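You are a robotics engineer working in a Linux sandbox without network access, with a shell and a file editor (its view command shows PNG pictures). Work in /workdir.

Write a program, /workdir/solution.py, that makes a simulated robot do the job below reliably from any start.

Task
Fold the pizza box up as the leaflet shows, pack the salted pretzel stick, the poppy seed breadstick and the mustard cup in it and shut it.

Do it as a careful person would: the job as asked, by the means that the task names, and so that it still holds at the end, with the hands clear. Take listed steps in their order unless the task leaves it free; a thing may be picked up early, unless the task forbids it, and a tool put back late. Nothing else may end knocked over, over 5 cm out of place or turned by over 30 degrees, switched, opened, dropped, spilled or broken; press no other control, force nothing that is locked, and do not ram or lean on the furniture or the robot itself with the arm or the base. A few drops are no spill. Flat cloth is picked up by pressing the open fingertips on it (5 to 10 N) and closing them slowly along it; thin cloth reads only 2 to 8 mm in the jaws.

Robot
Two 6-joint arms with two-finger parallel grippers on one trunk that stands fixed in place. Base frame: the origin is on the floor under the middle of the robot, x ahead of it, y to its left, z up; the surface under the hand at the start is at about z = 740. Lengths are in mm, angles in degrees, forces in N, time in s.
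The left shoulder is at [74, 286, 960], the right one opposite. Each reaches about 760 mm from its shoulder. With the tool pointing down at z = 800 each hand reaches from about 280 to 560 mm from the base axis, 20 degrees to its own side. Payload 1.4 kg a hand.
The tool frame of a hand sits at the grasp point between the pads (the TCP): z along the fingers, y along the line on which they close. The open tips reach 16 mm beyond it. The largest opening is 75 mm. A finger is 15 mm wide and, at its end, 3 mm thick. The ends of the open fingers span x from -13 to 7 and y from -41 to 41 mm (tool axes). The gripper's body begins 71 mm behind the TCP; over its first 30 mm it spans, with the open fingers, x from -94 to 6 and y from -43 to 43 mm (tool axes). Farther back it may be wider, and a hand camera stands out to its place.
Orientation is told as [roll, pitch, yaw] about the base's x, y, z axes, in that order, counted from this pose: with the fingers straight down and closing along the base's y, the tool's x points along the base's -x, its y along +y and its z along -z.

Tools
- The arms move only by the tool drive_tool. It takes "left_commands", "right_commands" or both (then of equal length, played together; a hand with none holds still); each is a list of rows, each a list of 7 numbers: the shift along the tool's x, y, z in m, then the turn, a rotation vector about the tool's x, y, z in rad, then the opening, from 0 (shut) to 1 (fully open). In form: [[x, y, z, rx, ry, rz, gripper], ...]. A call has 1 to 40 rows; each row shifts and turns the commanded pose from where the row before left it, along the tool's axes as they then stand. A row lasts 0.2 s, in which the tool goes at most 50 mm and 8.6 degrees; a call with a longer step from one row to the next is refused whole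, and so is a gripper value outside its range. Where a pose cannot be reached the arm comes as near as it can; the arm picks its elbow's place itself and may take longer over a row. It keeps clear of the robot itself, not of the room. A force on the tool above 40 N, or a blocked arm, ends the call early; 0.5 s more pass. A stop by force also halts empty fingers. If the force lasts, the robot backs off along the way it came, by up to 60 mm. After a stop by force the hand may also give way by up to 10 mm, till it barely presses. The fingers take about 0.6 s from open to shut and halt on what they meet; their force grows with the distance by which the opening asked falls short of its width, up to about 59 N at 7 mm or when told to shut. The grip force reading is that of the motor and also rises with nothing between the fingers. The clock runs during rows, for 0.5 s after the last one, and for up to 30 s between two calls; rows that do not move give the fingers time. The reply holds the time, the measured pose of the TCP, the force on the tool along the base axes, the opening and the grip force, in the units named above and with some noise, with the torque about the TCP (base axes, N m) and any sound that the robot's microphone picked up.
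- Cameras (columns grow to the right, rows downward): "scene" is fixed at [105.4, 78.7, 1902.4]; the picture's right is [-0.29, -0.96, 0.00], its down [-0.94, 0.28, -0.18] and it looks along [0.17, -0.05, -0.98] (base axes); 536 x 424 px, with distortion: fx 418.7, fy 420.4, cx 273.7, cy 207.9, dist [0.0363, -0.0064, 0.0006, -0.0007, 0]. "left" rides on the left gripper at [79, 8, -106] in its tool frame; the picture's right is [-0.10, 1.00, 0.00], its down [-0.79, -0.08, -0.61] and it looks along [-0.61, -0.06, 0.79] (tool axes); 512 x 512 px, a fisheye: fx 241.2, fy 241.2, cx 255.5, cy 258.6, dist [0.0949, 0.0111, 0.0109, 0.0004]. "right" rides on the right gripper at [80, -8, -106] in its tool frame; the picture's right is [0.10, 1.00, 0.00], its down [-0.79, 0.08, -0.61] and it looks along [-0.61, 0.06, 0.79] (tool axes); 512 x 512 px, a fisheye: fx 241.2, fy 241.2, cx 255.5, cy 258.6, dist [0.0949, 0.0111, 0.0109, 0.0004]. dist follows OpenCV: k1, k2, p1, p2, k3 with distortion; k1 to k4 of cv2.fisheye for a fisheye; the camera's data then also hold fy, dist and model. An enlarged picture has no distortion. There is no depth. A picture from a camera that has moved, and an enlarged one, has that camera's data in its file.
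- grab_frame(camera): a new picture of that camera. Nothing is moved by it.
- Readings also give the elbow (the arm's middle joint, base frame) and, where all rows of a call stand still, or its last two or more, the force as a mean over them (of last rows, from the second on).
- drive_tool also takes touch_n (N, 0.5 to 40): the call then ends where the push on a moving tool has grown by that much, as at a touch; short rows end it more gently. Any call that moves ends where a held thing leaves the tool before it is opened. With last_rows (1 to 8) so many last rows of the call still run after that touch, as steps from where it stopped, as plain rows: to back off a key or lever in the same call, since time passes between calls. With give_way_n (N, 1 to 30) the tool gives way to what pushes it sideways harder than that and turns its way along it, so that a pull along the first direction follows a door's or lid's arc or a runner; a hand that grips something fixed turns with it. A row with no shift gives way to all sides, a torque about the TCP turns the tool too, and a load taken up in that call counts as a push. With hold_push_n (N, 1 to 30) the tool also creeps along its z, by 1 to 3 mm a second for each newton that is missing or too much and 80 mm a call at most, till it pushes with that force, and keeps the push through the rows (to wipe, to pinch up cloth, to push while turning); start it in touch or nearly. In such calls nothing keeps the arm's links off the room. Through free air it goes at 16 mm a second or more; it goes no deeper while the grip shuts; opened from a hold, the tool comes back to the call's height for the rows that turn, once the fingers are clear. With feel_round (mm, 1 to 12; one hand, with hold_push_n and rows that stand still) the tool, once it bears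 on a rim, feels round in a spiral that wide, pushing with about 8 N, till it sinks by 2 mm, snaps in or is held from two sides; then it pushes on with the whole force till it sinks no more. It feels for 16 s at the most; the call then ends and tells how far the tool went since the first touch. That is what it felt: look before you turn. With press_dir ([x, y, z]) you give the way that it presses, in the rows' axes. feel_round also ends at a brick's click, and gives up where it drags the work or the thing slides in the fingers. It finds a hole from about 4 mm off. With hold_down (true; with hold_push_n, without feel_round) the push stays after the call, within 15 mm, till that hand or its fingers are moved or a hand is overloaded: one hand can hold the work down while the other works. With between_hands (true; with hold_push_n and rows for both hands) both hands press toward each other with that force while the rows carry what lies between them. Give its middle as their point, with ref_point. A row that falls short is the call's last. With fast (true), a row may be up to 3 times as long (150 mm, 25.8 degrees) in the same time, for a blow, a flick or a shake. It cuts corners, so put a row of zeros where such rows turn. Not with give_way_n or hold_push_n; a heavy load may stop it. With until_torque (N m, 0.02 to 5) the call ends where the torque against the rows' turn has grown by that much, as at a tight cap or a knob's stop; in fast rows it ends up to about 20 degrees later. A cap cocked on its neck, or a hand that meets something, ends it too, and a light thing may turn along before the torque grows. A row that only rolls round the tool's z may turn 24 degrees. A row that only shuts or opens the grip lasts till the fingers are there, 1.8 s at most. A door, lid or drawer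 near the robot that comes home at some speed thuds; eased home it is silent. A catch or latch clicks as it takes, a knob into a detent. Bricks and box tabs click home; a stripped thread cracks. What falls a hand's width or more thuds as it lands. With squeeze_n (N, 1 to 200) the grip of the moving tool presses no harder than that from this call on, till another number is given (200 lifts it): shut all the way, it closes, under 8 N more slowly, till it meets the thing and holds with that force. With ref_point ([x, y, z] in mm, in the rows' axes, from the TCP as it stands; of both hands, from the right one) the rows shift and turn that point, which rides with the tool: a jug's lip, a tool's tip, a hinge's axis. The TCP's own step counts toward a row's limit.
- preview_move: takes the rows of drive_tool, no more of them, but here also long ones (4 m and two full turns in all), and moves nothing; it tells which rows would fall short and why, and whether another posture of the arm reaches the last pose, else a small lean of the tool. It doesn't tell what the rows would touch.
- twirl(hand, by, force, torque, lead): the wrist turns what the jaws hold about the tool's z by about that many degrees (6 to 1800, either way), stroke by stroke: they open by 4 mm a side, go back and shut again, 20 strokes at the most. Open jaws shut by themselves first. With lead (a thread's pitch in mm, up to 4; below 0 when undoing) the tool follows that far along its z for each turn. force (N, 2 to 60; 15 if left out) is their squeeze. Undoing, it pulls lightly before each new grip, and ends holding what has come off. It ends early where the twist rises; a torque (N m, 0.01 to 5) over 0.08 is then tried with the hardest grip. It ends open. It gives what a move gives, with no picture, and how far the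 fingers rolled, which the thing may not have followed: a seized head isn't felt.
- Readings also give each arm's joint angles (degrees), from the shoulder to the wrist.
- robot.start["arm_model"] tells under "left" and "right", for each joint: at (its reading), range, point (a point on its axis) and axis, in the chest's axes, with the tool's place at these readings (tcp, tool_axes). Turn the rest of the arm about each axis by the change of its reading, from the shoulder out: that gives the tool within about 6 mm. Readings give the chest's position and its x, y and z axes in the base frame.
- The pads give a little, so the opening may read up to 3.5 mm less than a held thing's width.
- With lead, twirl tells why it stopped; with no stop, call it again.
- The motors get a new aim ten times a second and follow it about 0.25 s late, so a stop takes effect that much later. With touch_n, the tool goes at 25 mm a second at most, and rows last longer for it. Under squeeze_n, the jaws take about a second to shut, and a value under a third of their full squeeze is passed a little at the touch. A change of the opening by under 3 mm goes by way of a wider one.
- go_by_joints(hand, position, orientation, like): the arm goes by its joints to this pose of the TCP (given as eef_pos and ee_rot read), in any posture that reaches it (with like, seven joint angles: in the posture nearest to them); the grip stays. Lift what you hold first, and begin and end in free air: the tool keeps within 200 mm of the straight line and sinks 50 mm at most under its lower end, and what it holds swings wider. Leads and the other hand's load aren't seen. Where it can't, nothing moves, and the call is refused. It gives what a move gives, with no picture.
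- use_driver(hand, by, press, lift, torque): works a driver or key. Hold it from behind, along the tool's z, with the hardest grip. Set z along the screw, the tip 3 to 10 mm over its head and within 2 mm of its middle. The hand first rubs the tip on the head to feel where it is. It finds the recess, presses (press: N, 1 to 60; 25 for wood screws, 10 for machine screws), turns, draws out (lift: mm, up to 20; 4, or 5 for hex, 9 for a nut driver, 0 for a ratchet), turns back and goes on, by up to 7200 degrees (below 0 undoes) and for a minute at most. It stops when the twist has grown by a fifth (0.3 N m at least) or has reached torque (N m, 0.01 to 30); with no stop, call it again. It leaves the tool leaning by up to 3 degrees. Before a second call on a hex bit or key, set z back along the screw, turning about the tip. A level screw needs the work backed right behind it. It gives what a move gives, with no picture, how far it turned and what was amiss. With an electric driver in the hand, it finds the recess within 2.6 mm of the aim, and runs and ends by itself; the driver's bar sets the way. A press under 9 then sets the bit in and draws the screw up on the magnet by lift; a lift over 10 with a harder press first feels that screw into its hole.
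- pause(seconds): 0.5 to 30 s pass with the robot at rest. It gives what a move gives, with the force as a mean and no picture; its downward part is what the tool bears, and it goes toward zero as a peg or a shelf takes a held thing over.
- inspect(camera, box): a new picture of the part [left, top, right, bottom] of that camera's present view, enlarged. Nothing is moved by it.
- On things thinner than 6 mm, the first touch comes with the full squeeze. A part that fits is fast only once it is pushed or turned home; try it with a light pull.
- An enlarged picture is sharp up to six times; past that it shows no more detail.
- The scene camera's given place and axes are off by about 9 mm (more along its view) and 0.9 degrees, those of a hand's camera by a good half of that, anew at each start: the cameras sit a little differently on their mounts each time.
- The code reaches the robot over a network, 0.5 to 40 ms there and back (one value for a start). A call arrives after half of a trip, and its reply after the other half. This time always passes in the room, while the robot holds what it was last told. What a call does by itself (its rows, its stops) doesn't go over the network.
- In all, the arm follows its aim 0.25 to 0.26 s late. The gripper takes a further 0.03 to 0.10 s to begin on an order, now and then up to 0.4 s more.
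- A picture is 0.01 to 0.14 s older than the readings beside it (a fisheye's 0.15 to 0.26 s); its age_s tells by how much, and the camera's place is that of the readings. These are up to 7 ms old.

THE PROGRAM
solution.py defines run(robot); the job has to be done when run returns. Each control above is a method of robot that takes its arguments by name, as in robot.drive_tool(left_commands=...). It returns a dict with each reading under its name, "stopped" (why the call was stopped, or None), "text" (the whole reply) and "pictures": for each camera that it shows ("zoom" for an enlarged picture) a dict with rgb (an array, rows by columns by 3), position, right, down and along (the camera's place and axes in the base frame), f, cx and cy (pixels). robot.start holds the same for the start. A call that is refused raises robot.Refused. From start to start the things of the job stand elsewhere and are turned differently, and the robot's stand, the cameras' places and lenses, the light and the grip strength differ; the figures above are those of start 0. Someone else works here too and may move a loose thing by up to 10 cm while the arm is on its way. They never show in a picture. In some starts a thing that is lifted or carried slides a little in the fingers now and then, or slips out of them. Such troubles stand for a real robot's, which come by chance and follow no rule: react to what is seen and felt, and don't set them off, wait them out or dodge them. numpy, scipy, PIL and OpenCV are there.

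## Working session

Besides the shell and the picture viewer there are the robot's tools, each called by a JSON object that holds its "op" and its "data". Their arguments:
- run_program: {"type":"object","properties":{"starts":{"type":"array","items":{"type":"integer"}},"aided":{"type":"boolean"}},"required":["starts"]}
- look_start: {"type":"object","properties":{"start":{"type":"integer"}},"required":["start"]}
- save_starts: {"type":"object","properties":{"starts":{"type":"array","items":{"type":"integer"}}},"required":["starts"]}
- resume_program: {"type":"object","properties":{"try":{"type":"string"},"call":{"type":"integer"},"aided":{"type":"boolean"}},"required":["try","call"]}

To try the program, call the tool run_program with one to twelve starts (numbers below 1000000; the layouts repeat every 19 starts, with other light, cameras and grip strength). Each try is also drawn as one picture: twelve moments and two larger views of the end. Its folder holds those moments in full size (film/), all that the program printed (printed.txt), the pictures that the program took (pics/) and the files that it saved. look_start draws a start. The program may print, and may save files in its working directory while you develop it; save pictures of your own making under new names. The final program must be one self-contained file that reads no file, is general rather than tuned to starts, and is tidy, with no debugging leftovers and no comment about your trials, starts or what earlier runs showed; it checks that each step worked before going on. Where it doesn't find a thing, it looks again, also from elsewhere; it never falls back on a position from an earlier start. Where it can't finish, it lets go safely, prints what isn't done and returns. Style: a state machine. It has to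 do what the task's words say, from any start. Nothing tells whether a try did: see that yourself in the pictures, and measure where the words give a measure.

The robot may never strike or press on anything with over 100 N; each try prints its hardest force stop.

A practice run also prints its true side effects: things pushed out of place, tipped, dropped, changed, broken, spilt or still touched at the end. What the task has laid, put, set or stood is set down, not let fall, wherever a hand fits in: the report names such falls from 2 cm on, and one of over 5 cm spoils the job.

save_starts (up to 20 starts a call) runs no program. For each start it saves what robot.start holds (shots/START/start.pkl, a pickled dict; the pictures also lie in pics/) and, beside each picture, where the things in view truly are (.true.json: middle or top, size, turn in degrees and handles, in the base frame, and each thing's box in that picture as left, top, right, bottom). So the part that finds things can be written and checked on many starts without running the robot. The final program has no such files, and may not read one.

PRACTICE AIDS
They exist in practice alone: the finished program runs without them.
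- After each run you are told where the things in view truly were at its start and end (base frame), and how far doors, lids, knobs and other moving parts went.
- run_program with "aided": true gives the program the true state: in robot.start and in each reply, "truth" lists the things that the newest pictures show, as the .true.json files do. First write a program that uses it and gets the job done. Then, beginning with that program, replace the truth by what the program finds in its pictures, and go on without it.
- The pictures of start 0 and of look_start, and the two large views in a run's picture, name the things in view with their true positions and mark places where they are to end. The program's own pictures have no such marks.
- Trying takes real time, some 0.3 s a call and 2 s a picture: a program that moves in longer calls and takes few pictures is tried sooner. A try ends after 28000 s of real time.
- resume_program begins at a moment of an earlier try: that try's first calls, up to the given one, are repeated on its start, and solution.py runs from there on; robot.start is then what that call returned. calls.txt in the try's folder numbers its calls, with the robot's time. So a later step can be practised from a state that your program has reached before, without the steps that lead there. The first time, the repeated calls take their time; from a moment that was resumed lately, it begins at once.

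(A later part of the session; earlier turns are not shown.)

{"op": "run_program", "data": {"starts": [110,105,100,77,79,80,112,113], "aided": true}}

```text
start 110: the program crashed; ended at 89 s after 81 calls; force stops 0; side effects: none; picture: runs/122_start110/film.png
truly, at the start (base frame, mm): pizza box middle [506.0, 108.0, 741.0], turned 180.0 degrees; salted pretzel stick middle [477.0, -492.0, 766.0], turned 171.0 degrees; pizza box inside top [506.0, 106.0, 743.0], turned 180.0 degrees; poppy seed breadstick middle [491.0, -424.0, 766.0], turned 166.0 degrees; mustard cup middle [382.0, 333.0, 755.0], turned -12.0 degrees; pizza box right lid wing middle [393.0, -144.0, 741.0], turned to 0.0 degrees (shut 90.0, open 0.0); pizza box right back ear middle [384.0, -18.0, 741.0], turned to 0.0 degrees (shut 90.0, open 0.0); pizza box right front ear middle [384.0, 236.0, 741.0], turned to -0.0 degrees (shut 90.0, open 0.0); pizza box lid middle [505.0, -141.0, 741.0], turned to 0.0 degrees (shut 90.0, open 0.0); pizza box inner wall middle [506.0, 293.0, 741.0], turned to 0.0 degrees (shut 90.0, open 0.0); pizza box lid flap middle [505.0, -259.0, 741.0], turned to 0.0 degrees (shut 90.0, open 0.0); pizza box wall top middle [506.0, 264.0, 741.0], turned to -0.0 degrees (shut 90.0, open 0.0); pizza box back wall middle [506.0, -19.0, 741.0], turned to -0.0 degrees (shut 90.0, open 0.0); pizza box front wall middle [506.0, 235.0, 741.0], turned to -0.0 degrees (shut 90.0, open 0.0); pizza box right side middle [384.0, 108.0, 741.0], turned to 0.0 degrees (shut 90.0, open 0.0); pizza box left lid wing middle [618.0, -145.0, 741.0], turned to 0.0 degrees (shut 90.0, open 0.0)
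truly, at the end (base frame, mm): pizza box middle [506.0, 108.0, 741.0], turned 180.0 degrees; salted pretzel stick middle [477.0, -492.0, 766.0], turned 171.0 degrees; pizza box inside top [506.0, 106.0, 743.0], turned 180.0 degrees; poppy seed breadstick middle [491.0, -424.0, 766.0], turned 166.0 degrees; mustard cup middle [382.0, 333.0, 755.0], turned -12.0 degrees; pizza box right side middle [384.0, 108.0, 741.0], turned to 0.0 degrees (shut 90.0, open 0.0); pizza box right front ear middle [384.0, 236.0, 741.0], turned to -0.0 degrees (shut 90.0, open 0.0); pizza box right back ear middle [384.0, -18.0, 741.0], turned to 0.0 degrees (shut 90.0, open 0.0); pizza box front wall middle [506.0, 235.0, 741.0], turned to -0.0 degrees (shut 90.0, open 0.0); pizza box back wall middle [506.0, -19.0, 741.0], turned to -0.0 degrees (shut 90.0, open 0.0); pizza box wall top middle [506.0, 264.0, 741.0], turned to -0.0 degrees (shut 90.0, open 0.0); pizza box inner wall middle [506.0, 293.0, 741.0], turned to 0.0 degrees (shut 90.0, open 0.0); white serving board middle [484.0, -458.0, 746.0], turned 79.0 degrees; pizza box left side middle [628.0, 108.0, 741.0], turned to 0.0 degrees (shut 90.0, open 0.0); pizza box left front ear middle [628.0, 235.0, 741.0], turned to -0.0 degrees (shut 90.0, open 0.0); pizza box right lid wing middle [393.0, -144.0, 741.0], turned to 0.0 degrees (shut 90.0, open 0.0)
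truly, parts that move: pizza box right lid wing turns from 90 (shut) to 0 (open) degrees: 0 at the start, 0 to 0 on the way, 0 at the end; pizza box right back ear turns from 90 (shut) to 0 (open) degrees: 0 at the start, 0 to 0 on the way, 0 at the end; pizza box right front ear turns from 90 (shut) to 0 (open) degrees: -0 at the start, -0 to -0 on the way, -0 at the end; pizza box lid turns from 90 (shut) to 0 (open) degrees: 0 at the start, 0 to 0 on the way, 0 at the end; pizza box inner wall turns from 90 (shut) to 0 (open) degrees: 0 at the start, 0 to 0 on the way, 0 at the end; pizza box lid flap turns from 90 (shut) to 0 (open) degrees: 0 at the start, 0 to 0 on the way, 0 at the end; pizza box wall top turns from 90 (shut) to 0 (open) degrees: -0 at the start, -0 to -0 on the way, -0 at the end; pizza box back wall turns from 90 (shut) to 0 (open) degrees: -0 at the start, -0 to -0 on the way, -0 at the end
Traceback (most recent call last):
  File "solution.py", line 1896, in work
    state, upset = state(), None
                   ~~~~~^^
  File "solution.py", line 2061, in go
    arm,find=s.seek(thing); pick,_=plan_grasp(arm,thing,find,s.table.spot(s.box,*PACK_SPOT))
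             ~~~~~~^^^^^^^
  File "solution.py", line 1489, in seek
    find = find and self.close_in(arm, find, thing)
                    ~~~~~~~~~~~~~^^^^^^^^^^^^^^^^^^
  File "solution.py", line 1472, in close_in
    pick = plan_grasp(arm, thing, find, self.box)[0]
           ~~~~~~~~~~^^^^^^^^^^^^^^^^^^^^^^^^^^^^
  File "solution.py", line 943, in plan_grasp
    raise GiveUp(f'the {thing.name} is out of reach')
<run_path>.GiveUp: the salted pretzel stick is out of reach

During handling of the above exception, another exception occurred:

Traceback (most recent call last):
  File "solution.py", line 2022, in run
    RIG=Rig(robot); exec(globals().get('HOOK',''),globals(),{'s':RIG}); t0=_time.process_time(); RIG.work()
                                                                                                 ~~~~~~~~^^
  File "solution.py", line 1900, in work
    self.report(state, reason)
    ~~~~~~~~~~~^^^^^^^^^^^^^^^
  File "solution.py", line 1887, in report
    print(f'Stopped: {reason}. Not done: {"; ".join(stage.__doc__ for stage in undone)}.')
                                          ~~~~~~~~~^^^^^^^^^^^^^^^^^^^^^^^^^^^^^^^^^^^
TypeError: sequence item 0: expected str instance, NoneType found

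start 105: the program ran to its end; ended at 187 s after 160 calls; force stops 0; side effects: none; picture: runs/122_start105/film.png
truly, at the start (base frame, mm): pizza box middle [449.0, -63.0, 741.0], turned -14.0 degrees; salted pretzel stick middle [525.0, -443.0, 766.0], turned 113.0 degrees; pizza box inside top [449.0, -61.0, 743.0], turned -14.0 degrees; poppy seed breadstick middle [590.0, -417.0, 766.0], turned 108.0 degrees; mustard cup middle [461.0, 394.0, 755.0], turned -53.0 degrees; pizza box left back ear middle [361.0, 90.0, 741.0], turned to 0.0 degrees (shut 90.0, open 0.0); pizza box left side middle [330.0, -33.0, 741.0], turned to 0.0 degrees (shut 90.0, open 0.0); pizza box left lid wing middle [402.0, 209.0, 741.0], turned to 0.0 degrees (shut 90.0, open 0.0); pizza box back wall middle [480.0, 60.0, 741.0], turned to -0.0 degrees (shut 90.0, open 0.0); pizza box left front ear middle [300.0, -157.0, 741.0], turned to -0.0 degrees (shut 90.0, open 0.0); pizza box lid middle [510.0, 179.0, 741.0], turned to 0.0 degrees (shut 90.0, open 0.0); pizza box front wall middle [418.0, -186.0, 741.0], turned to -0.0 degrees (shut 90.0, open 0.0); pizza box wall top middle [411.0, -214.0, 741.0], turned to -0.0 degrees (shut 90.0, open 0.0); white serving board middle [557.0, -430.0, 746.0], turned 21.0 degrees; pizza box right back ear middle [598.0, 30.0, 741.0], turned to 0.0 degrees (shut 90.0, open 0.0); pizza box inner wall middle [404.0, -242.0, 741.0], turned to 0.0 degrees (shut 90.0, open 0.0)
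truly, at the end (base frame, mm): pizza box middle [449.0, -63.0, 741.0], turned -14.0 degrees; salted pretzel stick middle [525.0, -440.0, 766.0], turned 112.0 degrees; pizza box inside top [449.0, -61.0, 743.0], turned -14.0 degrees; poppy seed breadstick middle [589.0, -417.0, 766.0], turned 108.0 degrees; mustard cup middle [461.0, 394.0, 755.0], turned -53.0 degrees; white serving board middle [557.0, -430.0, 746.0], turned 21.0 degrees; pizza box left back ear middle [361.0, 90.0, 741.0], turned to 0.0 degrees (shut 90.0, open 0.0); pizza box back wall middle [480.0, 60.0, 741.0], turned to -0.0 degrees (shut 90.0, open 0.0); pizza box left side middle [330.0, -33.0, 741.0], turned to 0.0 degrees (shut 90.0, open 0.0); pizza box left lid wing middle [402.0, 209.0, 741.0], turned to 0.0 degrees (shut 90.0, open 0.0); pizza box right front ear middle [536.0, -216.0, 741.0], turned to -0.0 degrees (shut 90.0, open 0.0); pizza box lid middle [510.0, 179.0, 741.0], turned to 0.0 degrees (shut 90.0, open 0.0); pizza box right back ear middle [598.0, 30.0, 741.0], turned to 0.0 degrees (shut 90.0, open 0.0); pizza box inner wall middle [404.0, -242.0, 741.0], turned to 0.0 degrees (shut 90.0, open 0.0); pizza box wall top middle [411.0, -214.0, 741.0], turned to -0.0 degrees (shut 90.0, open 0.0); pizza box right side middle [567.0, -93.0, 741.0], turned to 0.0 degrees (shut 90.0, open 0.0)
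truly, parts that move: pizza box left back ear turns from 90 (shut) to 0 (open) degrees: 0 at the start, 0 to 0 on the way, 0 at the end; pizza box left side turns from 90 (shut) to 0 (open) degrees: 0 at the start, 0 to 0 on the way, 0 at the end; pizza box left lid wing turns from 90 (shut) to 0 (open) degrees: 0 at the start, 0 to 0 on the way, 0 at the end; pizza box back wall turns from 90 (shut) to 0 (open) degrees: -0 at the start, -0 to -0 on the way, -0 at the end; pizza box left front ear turns from 90 (shut) to 0 (open) degrees: -0 at the start, -0 to -0 on the way, -0 at the end; pizza box lid turns from 90 (shut) to 0 (open) degrees: 0 at the start, 0 to 0 on the way, 0 at the end; pizza box front wall turns from 90 (shut) to 0 (open) degrees: -0 at the start, -0 to -0 on the way, -0 at the end; pizza box wall top turns from 90 (shut) to 0 (open) degrees: -0 at the start, -0 to -0 on the way, -0 at the end
salte lean 10 free(9.5) 7.9 touch 1.2 | h5(2.8) dt3.0 w29.6 f4.9 z832 tilt0 | h11(9.5) dt2.8 w28.3 f5.2 z832 tilt5
poppy lean 30 free(9.5) 7.5 touch 1.4 | h8(6.4) dt3.0 w28.9 f4.9 z833 tilt1 | h13(9.2) dt3.0 w30.6 f3.1 z842 tilt1
dict_values([1]) t 187 cpu 24 clicks 0

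start 100: the program ran to its end; ended at 185 s after 162 calls; force stops 0; side effects: none; picture: runs/122_start100/film.png
truly, at the start (base frame, mm): pizza box middle [478.0, -25.0, 741.0], turned -26.0 degrees; salted pretzel stick middle [498.0, -445.0, 766.0], turned -164.0 degrees; pizza box inside top [479.0, -23.0, 743.0], turned -26.0 degrees; poppy seed breadstick middle [481.0, -377.0, 766.0], turned -169.0 degrees; mustard cup middle [523.0, 475.0, 755.0], turned 107.0 degrees; pizza box inner wall middle [397.0, -191.0, 741.0], turned to 0.0 degrees (shut 90.0, open 0.0); pizza box wall top middle [410.0, -165.0, 741.0], turned to -0.0 degrees (shut 90.0, open 0.0); pizza box front wall middle [423.0, -139.0, 741.0], turned to -0.0 degrees (shut 90.0, open 0.0); pizza box left front ear middle [313.0, -86.0, 741.0], turned to -0.0 degrees (shut 90.0, open 0.0); pizza box left side middle [369.0, 29.0, 741.0], turned to 0.0 degrees (shut 90.0, open 0.0); pizza box right front ear middle [532.0, -193.0, 741.0], turned to -0.0 degrees (shut 90.0, open 0.0); pizza box left back ear middle [425.0, 143.0, 741.0], turned to 0.0 degrees (shut 90.0, open 0.0); white serving board middle [489.0, -411.0, 746.0], turned 104.0 degrees; pizza box right side middle [588.0, -79.0, 741.0], turned to 0.0 degrees (shut 90.0, open 0.0); pizza box back wall middle [534.0, 89.0, 741.0], turned to -0.0 degrees (shut 90.0, open 0.0); pizza box left lid wing middle [489.0, 251.0, 741.0], turned to 0.0 degrees (shut 90.0, open 0.0)
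truly, at the end (base frame, mm): pizza box middle [478.0, -25.0, 741.0], turned -26.0 degrees; salted pretzel stick middle [496.0, -440.0, 766.0], turned -165.0 degrees; pizza box inside top [479.0, -23.0, 743.0], turned -26.0 degrees; poppy seed breadstick middle [479.0, -375.0, 766.0], turned -168.0 degrees; mustard cup middle [523.0, 475.0, 755.0], turned 107.0 degrees; white serving board middle [489.0, -411.0, 746.0], turned 104.0 degrees; pizza box left side middle [369.0, 29.0, 741.0], turned to 0.0 degrees (shut 90.0, open 0.0); pizza box left back ear middle [425.0, 143.0, 741.0], turned to 0.0 degrees (shut 90.0, open 0.0); pizza box back wall middle [534.0, 89.0, 741.0], turned to -0.0 degrees (shut 90.0, open 0.0); pizza box right front ear middle [532.0, -193.0, 741.0], turned to -0.0 degrees (shut 90.0, open 0.0); pizza box inner wall middle [397.0, -191.0, 741.0], turned to 0.0 degrees (shut 90.0, open 0.0); pizza box wall top middle [410.0, -165.0, 741.0], turned to -0.0 degrees (shut 90.0, open 0.0); pizza box left front ear middle [313.0, -86.0, 741.0], turned to -0.0 degrees (shut 90.0, open 0.0); pizza box left lid wing middle [489.0, 251.0, 741.0], turned to 0.0 degrees (shut 90.0, open 0.0); pizza box front wall middle [423.0, -139.0, 741.0], turned to -0.0 degrees (shut 90.0, open 0.0); pizza box lid middle [588.0, 199.0, 741.0], turned to 0.0 degrees (shut 90.0, open 0.0)
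truly, parts that move: pizza box inner wall turns from 90 (shut) to 0 (open) degrees: 0 at the start, 0 to 0 on the way, 0 at the end; pizza box wall top turns from 90 (shut) to 0 (open) degrees: -0 at the start, -0 to -0 on the way, -0 at the end; pizza box front wall turns from 90 (shut) to 0 (open) degrees: -0 at the start, -0 to -0 on the way, -0 at the end; pizza box left front ear turns from 90 (shut) to 0 (open) degrees: -0 at the start, -0 to -0 on the way, -0 at the end; pizza box left side turns from 90 (shut) to 0 (open) degrees: 0 at the start, 0 to 0 on the way, 0 at the end; pizza box right front ear turns from 90 (shut) to 0 (open) degrees: -0 at the start, -0 to -0 on the way, -0 at the end; pizza box left back ear turns from 90 (shut) to 0 (open) degrees: 0 at the start, 0 to 0 on the way, 0 at the end; pizza box right side turns from 90 (shut) to 0 (open) degrees: 0 at the start, 0 to 0 on the way, 0 at the end
salte lean 5 free(9.5) 5.4 touch 2.1 | h5(4.5) dt2.8 w31.0 f3.6 z836 tilt0 | h11(5.9) dt3.0 w30.4 f4.7 z838 tilt1
poppy lean 0 free(9.5) 8.1 touch 2.2 | h8(6.7) dt2.8 w31.2 f3.6 z831 tilt1 | h13(8.2) dt3.0 w31.3 f3.2 z837 tilt1
dict_values([1]) t 185 cpu 24 clicks 0

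start 77: the program ran to its end; ended at 177 s after 158 calls; force stops 0; side effects: none; picture: runs/122_start77/film.png
truly, at the start (base frame, mm): pizza box middle [328.0, -178.0, 741.0], turned 3.0 degrees; salted pretzel stick middle [377.0, -477.0, 766.0], turned 18.0 degrees; pizza box inside top [328.0, -176.0, 743.0], turned 3.0 degrees; poppy seed breadstick middle [396.0, -544.0, 766.0], turned 13.0 degrees; mustard cup middle [423.0, 388.0, 755.0], turned -149.0 degrees; pizza box back wall middle [322.0, -51.0, 741.0], turned to -0.0 degrees (shut 90.0, open 0.0); pizza box left back ear middle [201.0, -57.0, 741.0], turned to 0.0 degrees (shut 90.0, open 0.0); pizza box lid middle [317.0, 71.0, 741.0], turned to 0.0 degrees (shut 90.0, open 0.0); pizza box left lid wing middle [204.0, 69.0, 741.0], turned to 0.0 degrees (shut 90.0, open 0.0); pizza box right back ear middle [444.0, -45.0, 741.0], turned to 0.0 degrees (shut 90.0, open 0.0); pizza box right lid wing middle [429.0, 80.0, 741.0], turned to 0.0 degrees (shut 90.0, open 0.0); pizza box left side middle [206.0, -184.0, 741.0], turned to 0.0 degrees (shut 90.0, open 0.0); pizza box lid flap middle [311.0, 189.0, 741.0], turned to 0.0 degrees (shut 90.0, open 0.0); white serving board middle [386.0, -511.0, 746.0], turned -74.0 degrees; pizza box right side middle [451.0, -172.0, 741.0], turned to 0.0 degrees (shut 90.0, open 0.0); pizza box inner wall middle [337.0, -362.0, 741.0], turned to 0.0 degrees (shut 90.0, open 0.0)
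truly, at the end (base frame, mm): pizza box middle [328.0, -178.0, 741.0], turned 3.0 degrees; salted pretzel stick middle [375.0, -478.0, 766.0], turned 17.0 degrees; pizza box inside top [328.0, -176.0, 743.0], turned 3.0 degrees; poppy seed breadstick middle [369.0, -551.0, 766.0], turned 10.0 degrees; mustard cup middle [423.0, 388.0, 755.0], turned -149.0 degrees; white serving board middle [386.0, -511.0, 746.0], turned -74.0 degrees; pizza box right back ear middle [444.0, -45.0, 741.0], turned to 0.0 degrees (shut 90.0, open 0.0); pizza box right lid wing middle [429.0, 80.0, 741.0], turned to 0.0 degrees (shut 90.0, open 0.0); pizza box back wall middle [322.0, -51.0, 741.0], turned to -0.0 degrees (shut 90.0, open 0.0); pizza box lid middle [317.0, 71.0, 741.0], turned to 0.0 degrees (shut 90.0, open 0.0); pizza box inner wall middle [337.0, -362.0, 741.0], turned to 0.0 degrees (shut 90.0, open 0.0); pizza box wall top middle [336.0, -334.0, 741.0], turned to -0.0 degrees (shut 90.0, open 0.0); pizza box right side middle [451.0, -172.0, 741.0], turned to 0.0 degrees (shut 90.0, open 0.0); pizza box lid flap middle [311.0, 189.0, 741.0], turned to 0.0 degrees (shut 90.0, open 0.0); pizza box left lid wing middle [204.0, 69.0, 741.0], turned to 0.0 degrees (shut 90.0, open 0.0); pizza box left back ear middle [201.0, -57.0, 741.0], turned to 0.0 degrees (shut 90.0, open 0.0)
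truly, parts that move: pizza box back wall turns from 90 (shut) to 0 (open) degrees: -0 at the start, -0 to -0 on the way, -0 at the end; pizza box left back ear turns from 90 (shut) to 0 (open) degrees: 0 at the start, 0 to 0 on the way, 0 at the end; pizza box lid turns from 90 (shut) to 0 (open) degrees: 0 at the start, 0 to 0 on the way, 0 at the end; pizza box left lid wing turns from 90 (shut) to 0 (open) degrees: 0 at the start, 0 to 0 on the way, 0 at the end; pizza box right back ear turns from 90 (shut) to 0 (open) degrees: 0 at the start, 0 to 0 on the way, 0 at the end; pizza box right lid wing turns from 90 (shut) to 0 (open) degrees: 0 at the start, 0 to 0 on the way, 0 at the end; pizza box left side turns from 90 (shut) to 0 (open) degrees: 0 at the start, 0 to 0 on the way, 0 at the end; pizza box lid flap turns from 90 (shut) to 0 (open) degrees: 0 at the start, 0 to 0 on the way, 0 at the end
salte lean 0 free(9.5) 7.7 touch 1.0 | h5(7.9) dt2.8 w31.0 f4.3 z831 tilt1 | h11(8.6) dt2.6 w29.5 f6.2 z836 tilt1
poppy lean 0 free(9.5) 7.4 touch 1.8 | h8(8.6) dt3.0 w28.3 f4.5 SLIP | h13(11.1) dt2.7 w31.0 f3.5 SLIP
dict_values([1]) t 177 cpu 29 clicks 0

start 79: the program ran to its end; ended at 167 s after 156 calls; force stops 0; side effects: none; picture: runs/122_start79/film.png
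truly, at the start (base frame, mm): pizza box middle [342.0, -55.0, 741.0], turned 10.0 degrees; salted pretzel stick middle [351.0, -489.0, 766.0], turned -177.0 degrees; pizza box inside top [342.0, -53.0, 743.0], turned 10.0 degrees; poppy seed breadstick middle [349.0, -419.0, 766.0], turned 178.0 degrees; mustard cup middle [303.0, 441.0, 755.0], turned -153.0 degrees; pizza box inner wall middle [374.0, -236.0, 741.0], turned to 0.0 degrees (shut 90.0, open 0.0); pizza box wall top middle [369.0, -209.0, 741.0], turned to -0.0 degrees (shut 90.0, open 0.0); pizza box front wall middle [364.0, -180.0, 741.0], turned to -0.0 degrees (shut 90.0, open 0.0); pizza box left back ear middle [200.0, 49.0, 741.0], turned to 0.0 degrees (shut 90.0, open 0.0); pizza box back wall middle [320.0, 71.0, 741.0], turned to -0.0 degrees (shut 90.0, open 0.0); pizza box left front ear middle [244.0, -201.0, 741.0], turned to -0.0 degrees (shut 90.0, open 0.0); pizza box right front ear middle [484.0, -159.0, 741.0], turned to -0.0 degrees (shut 90.0, open 0.0); pizza box left side middle [222.0, -76.0, 741.0], turned to 0.0 degrees (shut 90.0, open 0.0); white serving board middle [350.0, -454.0, 746.0], turned 91.0 degrees; pizza box left lid wing middle [188.0, 175.0, 741.0], turned to 0.0 degrees (shut 90.0, open 0.0); pizza box lid middle [299.0, 191.0, 741.0], turned to 0.0 degrees (shut 90.0, open 0.0)
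truly, at the end (base frame, mm): pizza box middle [342.0, -55.0, 741.0], turned 10.0 degrees; salted pretzel stick middle [350.0, -488.0, 766.0], turned -176.0 degrees; pizza box inside top [342.0, -53.0, 743.0], turned 10.0 degrees; poppy seed breadstick middle [345.0, -420.0, 766.0], turned 176.0 degrees; white serving board middle [350.0, -454.0, 746.0], turned 91.0 degrees; pizza box right back ear middle [440.0, 91.0, 741.0], turned to 0.0 degrees (shut 90.0, open 0.0); pizza box back wall middle [320.0, 71.0, 741.0], turned to -0.0 degrees (shut 90.0, open 0.0); pizza box right side middle [462.0, -34.0, 741.0], turned to 0.0 degrees (shut 90.0, open 0.0); pizza box inner wall middle [374.0, -236.0, 741.0], turned to 0.0 degrees (shut 90.0, open 0.0); pizza box wall top middle [369.0, -209.0, 741.0], turned to -0.0 degrees (shut 90.0, open 0.0); pizza box right lid wing middle [409.0, 214.0, 741.0], turned to 0.0 degrees (shut 90.0, open 0.0); pizza box lid middle [299.0, 191.0, 741.0], turned to 0.0 degrees (shut 90.0, open 0.0); pizza box left back ear middle [200.0, 49.0, 741.0], turned to 0.0 degrees (shut 90.0, open 0.0); leaflet middle [647.0, 61.0, 873.0], turned -88.0 degrees; pizza box left side middle [222.0, -76.0, 741.0], turned to 0.0 degrees (shut 90.0, open 0.0); pizza box front wall middle [364.0, -180.0, 741.0], turned to -0.0 degrees (shut 90.0, open 0.0)
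truly, parts that move: pizza box inner wall turns from 90 (shut) to 0 (open) degrees: 0 at the start, 0 to 0 on the way, 0 at the end; pizza box wall top turns from 90 (shut) to 0 (open) degrees: -0 at the start, -0 to -0 on the way, -0 at the end; pizza box front wall turns from 90 (shut) to 0 (open) degrees: -0 at the start, -0 to -0 on the way, -0 at the end; pizza box left back ear turns from 90 (shut) to 0 (open) degrees: 0 at the start, 0 to 0 on the way, 0 at the end; pizza box back wall turns from 90 (shut) to 0 (open) degrees: -0 at the start, -0 to -0 on the way, -0 at the end; pizza box left front ear turns from 90 (shut) to 0 (open) degrees: -0 at the start, -0 to -0 on the way, -0 at the end; pizza box right front ear turns from 90 (shut) to 0 (open) degrees: -0 at the start, -0 to -0 on the way, -0 at the end; pizza box left side turns from 90 (shut) to 0 (open) degrees: 0 at the start, 0 to 0 on the way, 0 at the end
salte lean 0 free(9.5) 8.1 touch 0.0 | h5(7.2) dt2.6 w29.9 f5.7 z833 tilt0 | h11(7.4) dt2.9 w31.6 f3.1 z837 tilt1
poppy lean 0 free(9.5) 7.7 touch 0.2 | h8(8.8) dt2.8 w30.8 f4.3 z834 tilt0 | h13(9.9) dt3.1 w30.8 f4.0 SLIP
dict_values([1]) t 167 cpu 25 clicks 0

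start 80: the program ran to its end; ended at 177 s after 160 calls; force stops 0; side effects: none; picture: runs/122_start80/film.png
truly, at the start (base frame, mm): pizza box middle [390.0, -101.0, 741.0], turned 3.0 degrees; salted pretzel stick middle [427.0, -523.0, 766.0], turned -149.0 degrees; pizza box inside top [390.0, -100.0, 743.0], turned 3.0 degrees; poppy seed breadstick middle [393.0, -461.0, 766.0], turned -154.0 degrees; mustard cup middle [472.0, 352.0, 755.0], turned 97.0 degrees; pizza box inner wall middle [400.0, -286.0, 741.0], turned to 0.0 degrees (shut 90.0, open 0.0); pizza box wall top middle [399.0, -257.0, 741.0], turned to -0.0 degrees (shut 90.0, open 0.0); pizza box front wall middle [397.0, -228.0, 741.0], turned to -0.0 degrees (shut 90.0, open 0.0); pizza box lid flap middle [371.0, 265.0, 741.0], turned to 0.0 degrees (shut 90.0, open 0.0); pizza box left front ear middle [275.0, -235.0, 741.0], turned to -0.0 degrees (shut 90.0, open 0.0); white serving board middle [410.0, -492.0, 746.0], turned 119.0 degrees; pizza box right front ear middle [519.0, -222.0, 741.0], turned to -0.0 degrees (shut 90.0, open 0.0); pizza box left lid wing middle [265.0, 145.0, 741.0], turned to 0.0 degrees (shut 90.0, open 0.0); pizza box lid middle [377.0, 148.0, 741.0], turned to 0.0 degrees (shut 90.0, open 0.0); pizza box left side middle [268.0, -108.0, 741.0], turned to 0.0 degrees (shut 90.0, open 0.0); pizza box right lid wing middle [489.0, 157.0, 741.0], turned to 0.0 degrees (shut 90.0, open 0.0)
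truly, at the end (base frame, mm): pizza box middle [390.0, -101.0, 741.0], turned 3.0 degrees; salted pretzel stick middle [425.0, -522.0, 766.0], turned -149.0 degrees; pizza box inside top [390.0, -100.0, 743.0], turned 3.0 degrees; poppy seed breadstick middle [391.0, -461.0, 766.0], turned -153.0 degrees; mustard cup middle [472.0, 352.0, 755.0], turned 97.0 degrees; white serving board middle [410.0, -492.0, 746.0], turned 119.0 degrees; pizza box back wall middle [383.0, 26.0, 741.0], turned to -0.0 degrees (shut 90.0, open 0.0); pizza box right back ear middle [505.0, 32.0, 741.0], turned to 0.0 degrees (shut 90.0, open 0.0); pizza box inner wall middle [400.0, -286.0, 741.0], turned to 0.0 degrees (shut 90.0, open 0.0); pizza box left back ear middle [262.0, 19.0, 741.0], turned to 0.0 degrees (shut 90.0, open 0.0); pizza box lid middle [377.0, 148.0, 741.0], turned to 0.0 degrees (shut 90.0, open 0.0); pizza box right side middle [512.0, -95.0, 741.0], turned to 0.0 degrees (shut 90.0, open 0.0); pizza box left side middle [268.0, -108.0, 741.0], turned to 0.0 degrees (shut 90.0, open 0.0); pizza box wall top middle [399.0, -257.0, 741.0], turned to -0.0 degrees (shut 90.0, open 0.0); pizza box right lid wing middle [489.0, 157.0, 741.0], turned to 0.0 degrees (shut 90.0, open 0.0); pizza box left lid wing middle [265.0, 145.0, 741.0], turned to 0.0 degrees (shut 90.0, open 0.0)
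truly, parts that move: pizza box inner wall turns from 90 (shut) to 0 (open) degrees: 0 at the start, 0 to 0 on the way, 0 at the end; pizza box wall top turns from 90 (shut) to 0 (open) degrees: -0 at the start, -0 to -0 on the way, -0 at the end; pizza box front wall turns from 90 (shut) to 0 (open) degrees: -0 at the start, -0 to -0 on the way, -0 at the end; pizza box lid flap turns from 90 (shut) to 0 (open) degrees: 0 at the start, 0 to 0 on the way, 0 at the end; pizza box left front ear turns from 90 (shut) to 0 (open) degrees: -0 at the start, -0 to -0 on the way, -0 at the end; pizza box right front ear turns from 90 (shut) to 0 (open) degrees: -0 at the start, -0 to -0 on the way, -0 at the end; pizza box left lid wing turns from 90 (shut) to 0 (open) degrees: 0 at the start, 0 to 0 on the way, 0 at the end; pizza box lid turns from 90 (shut) to 0 (open) degrees: 0 at the start, 0 to 0 on the way, 0 at the end
salte lean 0 free(9.5) 6.6 touch -0.2 | h5(3.2) dt3.0 w29.7 f5.9 z834 tilt0 | h11(6.0) dt2.6 w29.7 f6.3 z836 tilt0
poppy lean 0 free(9.5) 7.5 touch -0.1 | h8(4.0) dt2.8 w30.6 f4.0 z834 tilt0 | h13(6.8) dt3.0 w29.2 f5.9 z840 tilt1
dict_values([1]) t 177 cpu 24 clicks 0

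start 112: the program ran to its end; ended at 178 s after 160 calls; force stops 0; side effects: none; picture: runs/122_start112/film.png
truly, at the start (base frame, mm): pizza box middle [421.0, 33.0, 741.0], turned 168.0 degrees; salted pretzel stick middle [307.0, -532.0, 766.0], turned 152.0 degrees; pizza box inside top [420.0, 32.0, 743.0], turned 168.0 degrees; poppy seed breadstick middle [342.0, -471.0, 766.0], turned 147.0 degrees; mustard cup middle [348.0, 276.0, 755.0], turned 34.0 degrees; pizza box lid flap middle [343.0, -325.0, 741.0], turned to 0.0 degrees (shut 90.0, open 0.0); pizza box right side middle [301.0, 59.0, 741.0], turned to 0.0 degrees (shut 90.0, open 0.0); pizza box lid middle [368.0, -210.0, 741.0], turned to 0.0 degrees (shut 90.0, open 0.0); pizza box right back ear middle [275.0, -65.0, 741.0], turned to 0.0 degrees (shut 90.0, open 0.0); pizza box left lid wing middle [477.0, -238.0, 741.0], turned to 0.0 degrees (shut 90.0, open 0.0); pizza box right lid wing middle [258.0, -190.0, 741.0], turned to 0.0 degrees (shut 90.0, open 0.0); pizza box right front ear middle [328.0, 184.0, 741.0], turned to -0.0 degrees (shut 90.0, open 0.0); pizza box back wall middle [394.0, -91.0, 741.0], turned to -0.0 degrees (shut 90.0, open 0.0); white serving board middle [325.0, -502.0, 746.0], turned 60.0 degrees; pizza box front wall middle [448.0, 158.0, 741.0], turned to -0.0 degrees (shut 90.0, open 0.0); pizza box wall top middle [454.0, 186.0, 741.0], turned to -0.0 degrees (shut 90.0, open 0.0)
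truly, at the end (base frame, mm): pizza box middle [421.0, 33.0, 741.0], turned 168.0 degrees; salted pretzel stick middle [305.0, -528.0, 766.0], turned 151.0 degrees; pizza box inside top [420.0, 32.0, 743.0], turned 168.0 degrees; poppy seed breadstick middle [337.0, -471.0, 766.0], turned 145.0 degrees; mustard cup middle [348.0, 276.0, 755.0], turned 34.0 degrees; white serving board middle [325.0, -502.0, 746.0], turned 60.0 degrees; pizza box lid flap middle [343.0, -325.0, 741.0], turned to 0.0 degrees (shut 90.0, open 0.0); pizza box right side middle [301.0, 59.0, 741.0], turned to 0.0 degrees (shut 90.0, open 0.0); pizza box front wall middle [448.0, 158.0, 741.0], turned to -0.0 degrees (shut 90.0, open 0.0); pizza box wall top middle [454.0, 186.0, 741.0], turned to -0.0 degrees (shut 90.0, open 0.0); pizza box right front ear middle [328.0, 184.0, 741.0], turned to -0.0 degrees (shut 90.0, open 0.0); pizza box left side middle [540.0, 7.0, 741.0], turned to 0.0 degrees (shut 90.0, open 0.0); pizza box back wall middle [394.0, -91.0, 741.0], turned to -0.0 degrees (shut 90.0, open 0.0); pizza box inner wall middle [460.0, 214.0, 741.0], turned to 0.0 degrees (shut 90.0, open 0.0); pizza box right back ear middle [275.0, -65.0, 741.0], turned to 0.0 degrees (shut 90.0, open 0.0); pizza box left front ear middle [567.0, 132.0, 741.0], turned to -0.0 degrees (shut 90.0, open 0.0)
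truly, parts that move: pizza box lid flap turns from 90 (shut) to 0 (open) degrees: 0 at the start, 0 to 0 on the way, 0 at the end; pizza box right side turns from 90 (shut) to 0 (open) degrees: 0 at the start, 0 to 0 on the way, 0 at the end; pizza box lid turns from 90 (shut) to 0 (open) degrees: 0 at the start, 0 to 0 on the way, 0 at the end; pizza box right back ear turns from 90 (shut) to 0 (open) degrees: 0 at the start, 0 to 0 on the way, 0 at the end; pizza box left lid wing turns from 90 (shut) to 0 (open) degrees: 0 at the start, 0 to 0 on the way, 0 at the end; pizza box right lid wing turns from 90 (shut) to 0 (open) degrees: 0 at the start, 0 to 0 on the way, 0 at the end; pizza box right front ear turns from 90 (shut) to 0 (open) degrees: -0 at the start, -0 to -0 on the way, -0 at the end; pizza box back wall turns from 90 (shut) to 0 (open) degrees: -0 at the start, -0 to -0 on the way, -0 at the end
salte lean 10 free(9.5) 6.9 touch 2.3 | h5(3.7) dt2.9 w29.9 f5.6 z832 tilt0 | h11(8.9) dt2.9 w29.8 f4.8 z835 tilt0
poppy lean 0 free(9.5) 7.3 touch 1.6 | h8(6.3) dt2.7 w30.7 f3.7 z832 tilt0 | h13(8.4) dt2.7 w30.7 f4.3 z838 tilt1
dict_values([1]) t 178 cpu 24 clicks 0

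start 113: the program ran to its end; ended at 182 s after 160 calls; force stops 0; side effects: none; picture: runs/122_start113/film.png
truly, at the start (base frame, mm): pizza box middle [414.0, -17.0, 741.0], turned 6.0 degrees; salted pretzel stick middle [548.0, -458.0, 766.0], turned 154.0 degrees; pizza box inside top [413.0, -15.0, 743.0], turned 6.0 degrees; poppy seed breadstick middle [581.0, -396.0, 766.0], turned 149.0 degrees; mustard cup middle [546.0, 460.0, 755.0], turned -28.0 degrees; pizza box left back ear middle [279.0, 97.0, 741.0], turned to 0.0 degrees (shut 90.0, open 0.0); pizza box back wall middle [401.0, 110.0, 741.0], turned to -0.0 degrees (shut 90.0, open 0.0); pizza box left lid wing middle [276.0, 224.0, 741.0], turned to 0.0 degrees (shut 90.0, open 0.0); pizza box left side middle [292.0, -29.0, 741.0], turned to 0.0 degrees (shut 90.0, open 0.0); pizza box lid middle [388.0, 231.0, 741.0], turned to 0.0 degrees (shut 90.0, open 0.0); pizza box right back ear middle [522.0, 122.0, 741.0], turned to 0.0 degrees (shut 90.0, open 0.0); pizza box right lid wing middle [500.0, 246.0, 741.0], turned to 0.0 degrees (shut 90.0, open 0.0); pizza box right side middle [535.0, -4.0, 741.0], turned to 0.0 degrees (shut 90.0, open 0.0); pizza box lid flap middle [376.0, 348.0, 741.0], turned to 0.0 degrees (shut 90.0, open 0.0); pizza box left front ear middle [305.0, -156.0, 741.0], turned to -0.0 degrees (shut 90.0, open 0.0); pizza box front wall middle [426.0, -143.0, 741.0], turned to -0.0 degrees (shut 90.0, open 0.0)
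truly, at the end (base frame, mm): pizza box middle [414.0, -17.0, 741.0], turned 6.0 degrees; salted pretzel stick middle [544.0, -458.0, 766.0], turned 154.0 degrees; pizza box inside top [413.0, -15.0, 743.0], turned 6.0 degrees; poppy seed breadstick middle [577.0, -393.0, 766.0], turned 149.0 degrees; mustard cup middle [546.0, 460.0, 755.0], turned -28.0 degrees; white serving board middle [565.0, -427.0, 746.0], turned 62.0 degrees; pizza box back wall middle [401.0, 110.0, 741.0], turned to -0.0 degrees (shut 90.0, open 0.0); pizza box left back ear middle [279.0, 97.0, 741.0], turned to 0.0 degrees (shut 90.0, open 0.0); pizza box right back ear middle [522.0, 122.0, 741.0], turned to 0.0 degrees (shut 90.0, open 0.0); pizza box lid middle [388.0, 231.0, 741.0], turned to 0.0 degrees (shut 90.0, open 0.0); pizza box left side middle [292.0, -29.0, 741.0], turned to 0.0 degrees (shut 90.0, open 0.0); pizza box right side middle [535.0, -4.0, 741.0], turned to 0.0 degrees (shut 90.0, open 0.0); pizza box left lid wing middle [276.0, 224.0, 741.0], turned to 0.0 degrees (shut 90.0, open 0.0); pizza box right lid wing middle [500.0, 246.0, 741.0], turned to 0.0 degrees (shut 90.0, open 0.0); pizza box inner wall middle [432.0, -200.0, 741.0], turned to 0.0 degrees (shut 90.0, open 0.0); pizza box right front ear middle [548.0, -131.0, 741.0], turned to -0.0 degrees (shut 90.0, open 0.0)
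truly, parts that move: pizza box left back ear turns from 90 (shut) to 0 (open) degrees: 0 at the start, 0 to 0 on the way, 0 at the end; pizza box back wall turns from 90 (shut) to 0 (open) degrees: -0 at the start, -0 to -0 on the way, -0 at the end; pizza box left lid wing turns from 90 (shut) to 0 (open) degrees: 0 at the start, 0 to 0 on the way, 0 at the end; pizza box left side turns from 90 (shut) to 0 (open) degrees: 0 at the start, 0 to 0 on the way, 0 at the end; pizza box lid turns from 90 (shut) to 0 (open) degrees: 0 at the start, 0 to 0 on the way, 0 at the end; pizza box right back ear turns from 90 (shut) to 0 (open) degrees: 0 at the start, 0 to 0 on the way, 0 at the end; pizza box right lid wing turns from 90 (shut) to 0 (open) degrees: 0 at the start, 0 to 0 on the way, 0 at the end; pizza box right side turns from 90 (shut) to 0 (open) degrees: 0 at the start, 0 to 0 on the way, 0 at the end
salte lean 15 free(9.5) 8.1 touch 0.7 | h5(1.7) dt2.7 w29.9 f5.0 z833 tilt1 | h11(9.0) dt2.8 w30.9 f3.8 z837 tilt0
poppy lean 15 free(9.5) 8.0 touch 0.6 | h8(7.8) dt2.8 w30.9 f3.2 z835 tilt0 | h13(12.9) dt3.6 w25.5 f2.2 z833 tilt7
dict_values([1]) t 182 cpu 24 clicks 0
```

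```bash
cd /workdir && cat src/f_things.py && cat dev/ed.py && cat dev/leans.py
```

```text
# ---------------------------------------------------------------- the things to pack

# Place across the tray, size, grip force, and the side of the table on which to look first.
Thing = namedtuple('Thing', 'name u length width squeeze side')
PRETZEL = Thing('salted pretzel stick', 50, 150, 37, 4, -1)
POPPY = Thing('poppy seed breadstick', 1, 150, 37, 4, -1)
CUP = Thing('mustard cup', -55, 53, 53, 8, 1)
THINGS = PRETZEL, POPPY, CUP
BOARD = 12

# Middle of a thing's foot, and the way in which it is longest.
Find = namedtuple('Find', 'foot axis')
# A held thing, the goals for taking it and setting it down, and the box that these were planned for.
Load = namedtuple('Load', 'thing pick place box')


def in_tray(box, points):
    return abs(box.local(points)[..., :2]).max(-1) < 92


def well_placed(thing, find, box):
    """Whether a thing lies in the tray with room left for the other things, the wings and the flap."""
    ends = box.local(find.foot + np.outer((-.5, .5), find.axis) * (thing.length - thing.width))
    return (abs(ends[:, :2] - (thing.u, 2)) < (12, 72)).all()


def plan_grasp(arm, thing, find, box):
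    """Goals for taking a thing and for setting it down in the tray, with the fingers as upright as the reach allows."""
    axis = arm.outward(find.foot) if thing is CUP else find.axis
    headings = (rz(20 * arm.side * box.lid_side) @ X, X) if thing is CUP else (Y, -Y)
    leans = sorted(product(range(-35, 36, 5), range(-15, 16, 3)), key=lambda lean: abs(lean[0]) + 3 * abs(lean[1]))

    def on(foot, heading, along, across):
        R = axes(-Z, -heading) @ ry(-along) @ rx(across)
        depth = 10 - (thing.width / 2 + 11) * abs(sind(across)) - 4 * abs(sind(along))
        return Goal(foot + 14.5 * Z - R @ vec(-1, 0, TIP - depth), R, 0, step=10)

    def room(goal):
        return min(arm.aim(raised(goal, lift))[1] for lift in (0, 80))

    for lean in leans:
        pick = max((on(find.foot, heading, *lean) for heading in (axis, -axis)), key=room)
        place = max((on(box.world(vec(thing.u, 2, 3)), box.axes @ heading, *lean) for heading in headings), key=room)
        if min(room(pick), room(place)) > 3:
            return pick, place
    raise GiveUp(f'the {thing.name} is out of reach')


def in_the_way(box, pick):
    """How many of the box's rim points an open hand would meet as it comes down on a thing beside the box."""
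    x, y, z = ((box.world(box.place(RIM, RIM_PANEL)) - pick.p) @ pick.R).T
    up = TIP - z
    back, camera, side = np.minimum(12 + .84 * up, 102), np.where(up > 90, 110, 14), np.minimum(47 + up / 3, 72)
    return 0 if in_tray(box, pick.p) else ((-back < x) & (x < camera) & (abs(y) < side)).sum()


def outside(thing, yaw):
    """Map, in cells of 2 mm, of the distance outside a thing's outline."""
    along, across, _ = np.tensordot(rz(-yaw), np.mgrid[-90:91:2, -90:91:2, 0:1][..., 0], 1)
    return np.hypot(np.maximum(abs(along) - (thing.length - thing.width) / 2, 0), across) - thing.width / 2


def mean_over(layer, cells):
    return cv2.filter2D(np.float32(layer), -1, np.float32(cells / cells.sum()), borderType=cv2.BORDER_CONSTANT)


def morphed(layer, how, size):
    return cv2.morphologyEx(np.float32(layer), how, cv2.getStructuringElement(cv2.MORPH_ELLIPSE, (size, size)))


def rate_stick(view, pixels, thing, seen, on_card):
    """For each heading, a map of how much each place looks like the middle of this stick."""
    brown = seen * sample(view.redness - .5 * np.clip(view.yellowness, .3, .9) > .12, pixels)
    brown = morphed(morphed(brown, cv2.MORPH_OPEN, 2), cv2.MORPH_CLOSE, 11)
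    light = np.where(seen, np.log(sample(view.image[..., 0], pixels) + 15), 6)
    bright = seen * (morphed(light, cv2.MORPH_TOPHAT, 25) > .25)
    for palest in .35, .7:
        golden = sample(view.card * np.clip((view.redness + view.yellowness - palest) / .3, 0, 1), pixels)
        crust = np.maximum(brown, golden * np.where(on_card, bright * (thing is POPPY), seen)) + .15 * ~seen
        for yaw in range(0, 180, 2):
            distance = outside(thing, yaw)
            kind = (mean_over(brown, distance < -3) > .3) == (thing is PRETZEL)
            yield yaw, kind * (mean_over(crust, distance < 0) - mean_over(crust, abs(distance - 4) < 4))


def rate_cup(view, pixels, thing, seen, on_card):
    """A map of how much each place looks like the middle of a white label in a yellow ring, with no white around it."""
    yellow = seen * sample(view.yellowness - 3 * abs(view.redness - .05) > .25, pixels)
    white = seen * sample((abs(view.redness) < .2) & (abs(view.yellowness) < .4), pixels)
    table, distance = sample(view.table, pixels), outside(thing, 0)
    label = mean_over(white, distance < -5)
    ringed = np.minimum(label, mean_over(morphed(yellow, cv2.MORPH_DILATE, 3), abs(distance + 2.5) < 2))
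    patch = np.where(seen, 1 - table, .4)
    alone = mean_over(patch, distance < 0) - mean_over(patch * (1 - yellow), abs(distance - 5) < 5)
    yield 0, np.where(on_card, ringed, alone * np.minimum(4 * ringed, .8 + .2 * label))


def find_thing(view, thing, box):
    """Where a view shows a thing on the table, on the board or in the tray; None if it does not."""
    height = (30 if thing is CUP else 14) * Z
    grid = np.moveaxis(np.mgrid[-340:340:2, -340:340:2, 0:1][..., 0], 0, -1) + vec(*view.p[:2], TABLE + 6) + height
    pixels, share = view.pixels(grid), first_hit(box, box.local(view.p), box.local(grid))
    on_card = in_tray(box, grid) & (share > 1)
    beside_box = (morphed(np.isfinite(share), cv2.MORPH_DILATE, 9) == 0) & (grid[..., 0] > 120)
    seen = (sample(view.seen, pixels) > .9) & (on_card | beside_box)
    rates = (rate_cup if thing is CUP else rate_stick)(view, pixels, thing, seen, on_card)
    score, cell, yaw = max((rate.max(), np.unravel_index(rate.argmax(), rate.shape), yaw) for yaw, rate in rates)
    if score < .5:
        return None
    on_table = mean_over(sample(view.table, pixels), abs(outside(thing, yaw) - 8) < 4)[cell] > .5
    level = TABLE + (3 if on_card[cell] else 0 if on_table else BOARD)
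    ray = grid[cell] - view.p
    return Find(view.p + ray * (level + height[2] - view.p[2]) / ray[2] - height, rz(yaw) @ X)


def rep(f,*pairs):
    import glob
    f=glob.glob('/workdir/src/%s_*.py'%f)[0] if len(f)==1 else f
    s=open(f).read()
    for a,b in zip(pairs[::2],pairs[1::2]):
        assert s.count(a)==1,(s.count(a),a)
        s=s.replace(a,b)
    open(f,'w').write(s)
def cut(f,a,b,new):
    import glob
    f=glob.glob('/workdir/src/%s_*.py'%f)[0] if len(f)==1 else f
    s=open(f).read(); assert s.count(a)==1,(s.count(a),a); i=s.index(a); j=s.index(b,i+1) if b else len(s)
    open(f,'w').write(s[:i]+new+s[j:])
import sys
sys.argv=['x']
exec(open('/workdir/dev/dry.py').read())
rng=np.random.default_rng(0)
def lean(g):
    up=-g.R[2]; return round(atand(up[0],up[2])),round(np.degrees(np.arcsin(up[1])))
bad=tot=0
for n in range(19):
    d=Dry(n); d.survey(); box=d.table.spot(d.box,*PACK_SPOT); out=[]
    for t in THINGS:
        c=d.T[t.name]; arm=d.arms['left' if t is CUP else 'right']; f=Find(vec(*c['centre'][:2],c['foot_top_z'][0]),rz(c['yaw'])@X)
        try: out.append(lean(plan_grasp(arm,t,f,box)[0]))
        except GiveUp: out.append(None)
        for k in range(6):
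            try: tot+=1; plan_grasp(arm,t,f._replace(foot=f.foot+rz(60*k)@X*70),box)
            except GiveUp: bad+=1
    print(n,out)
print(bad,tot)
```

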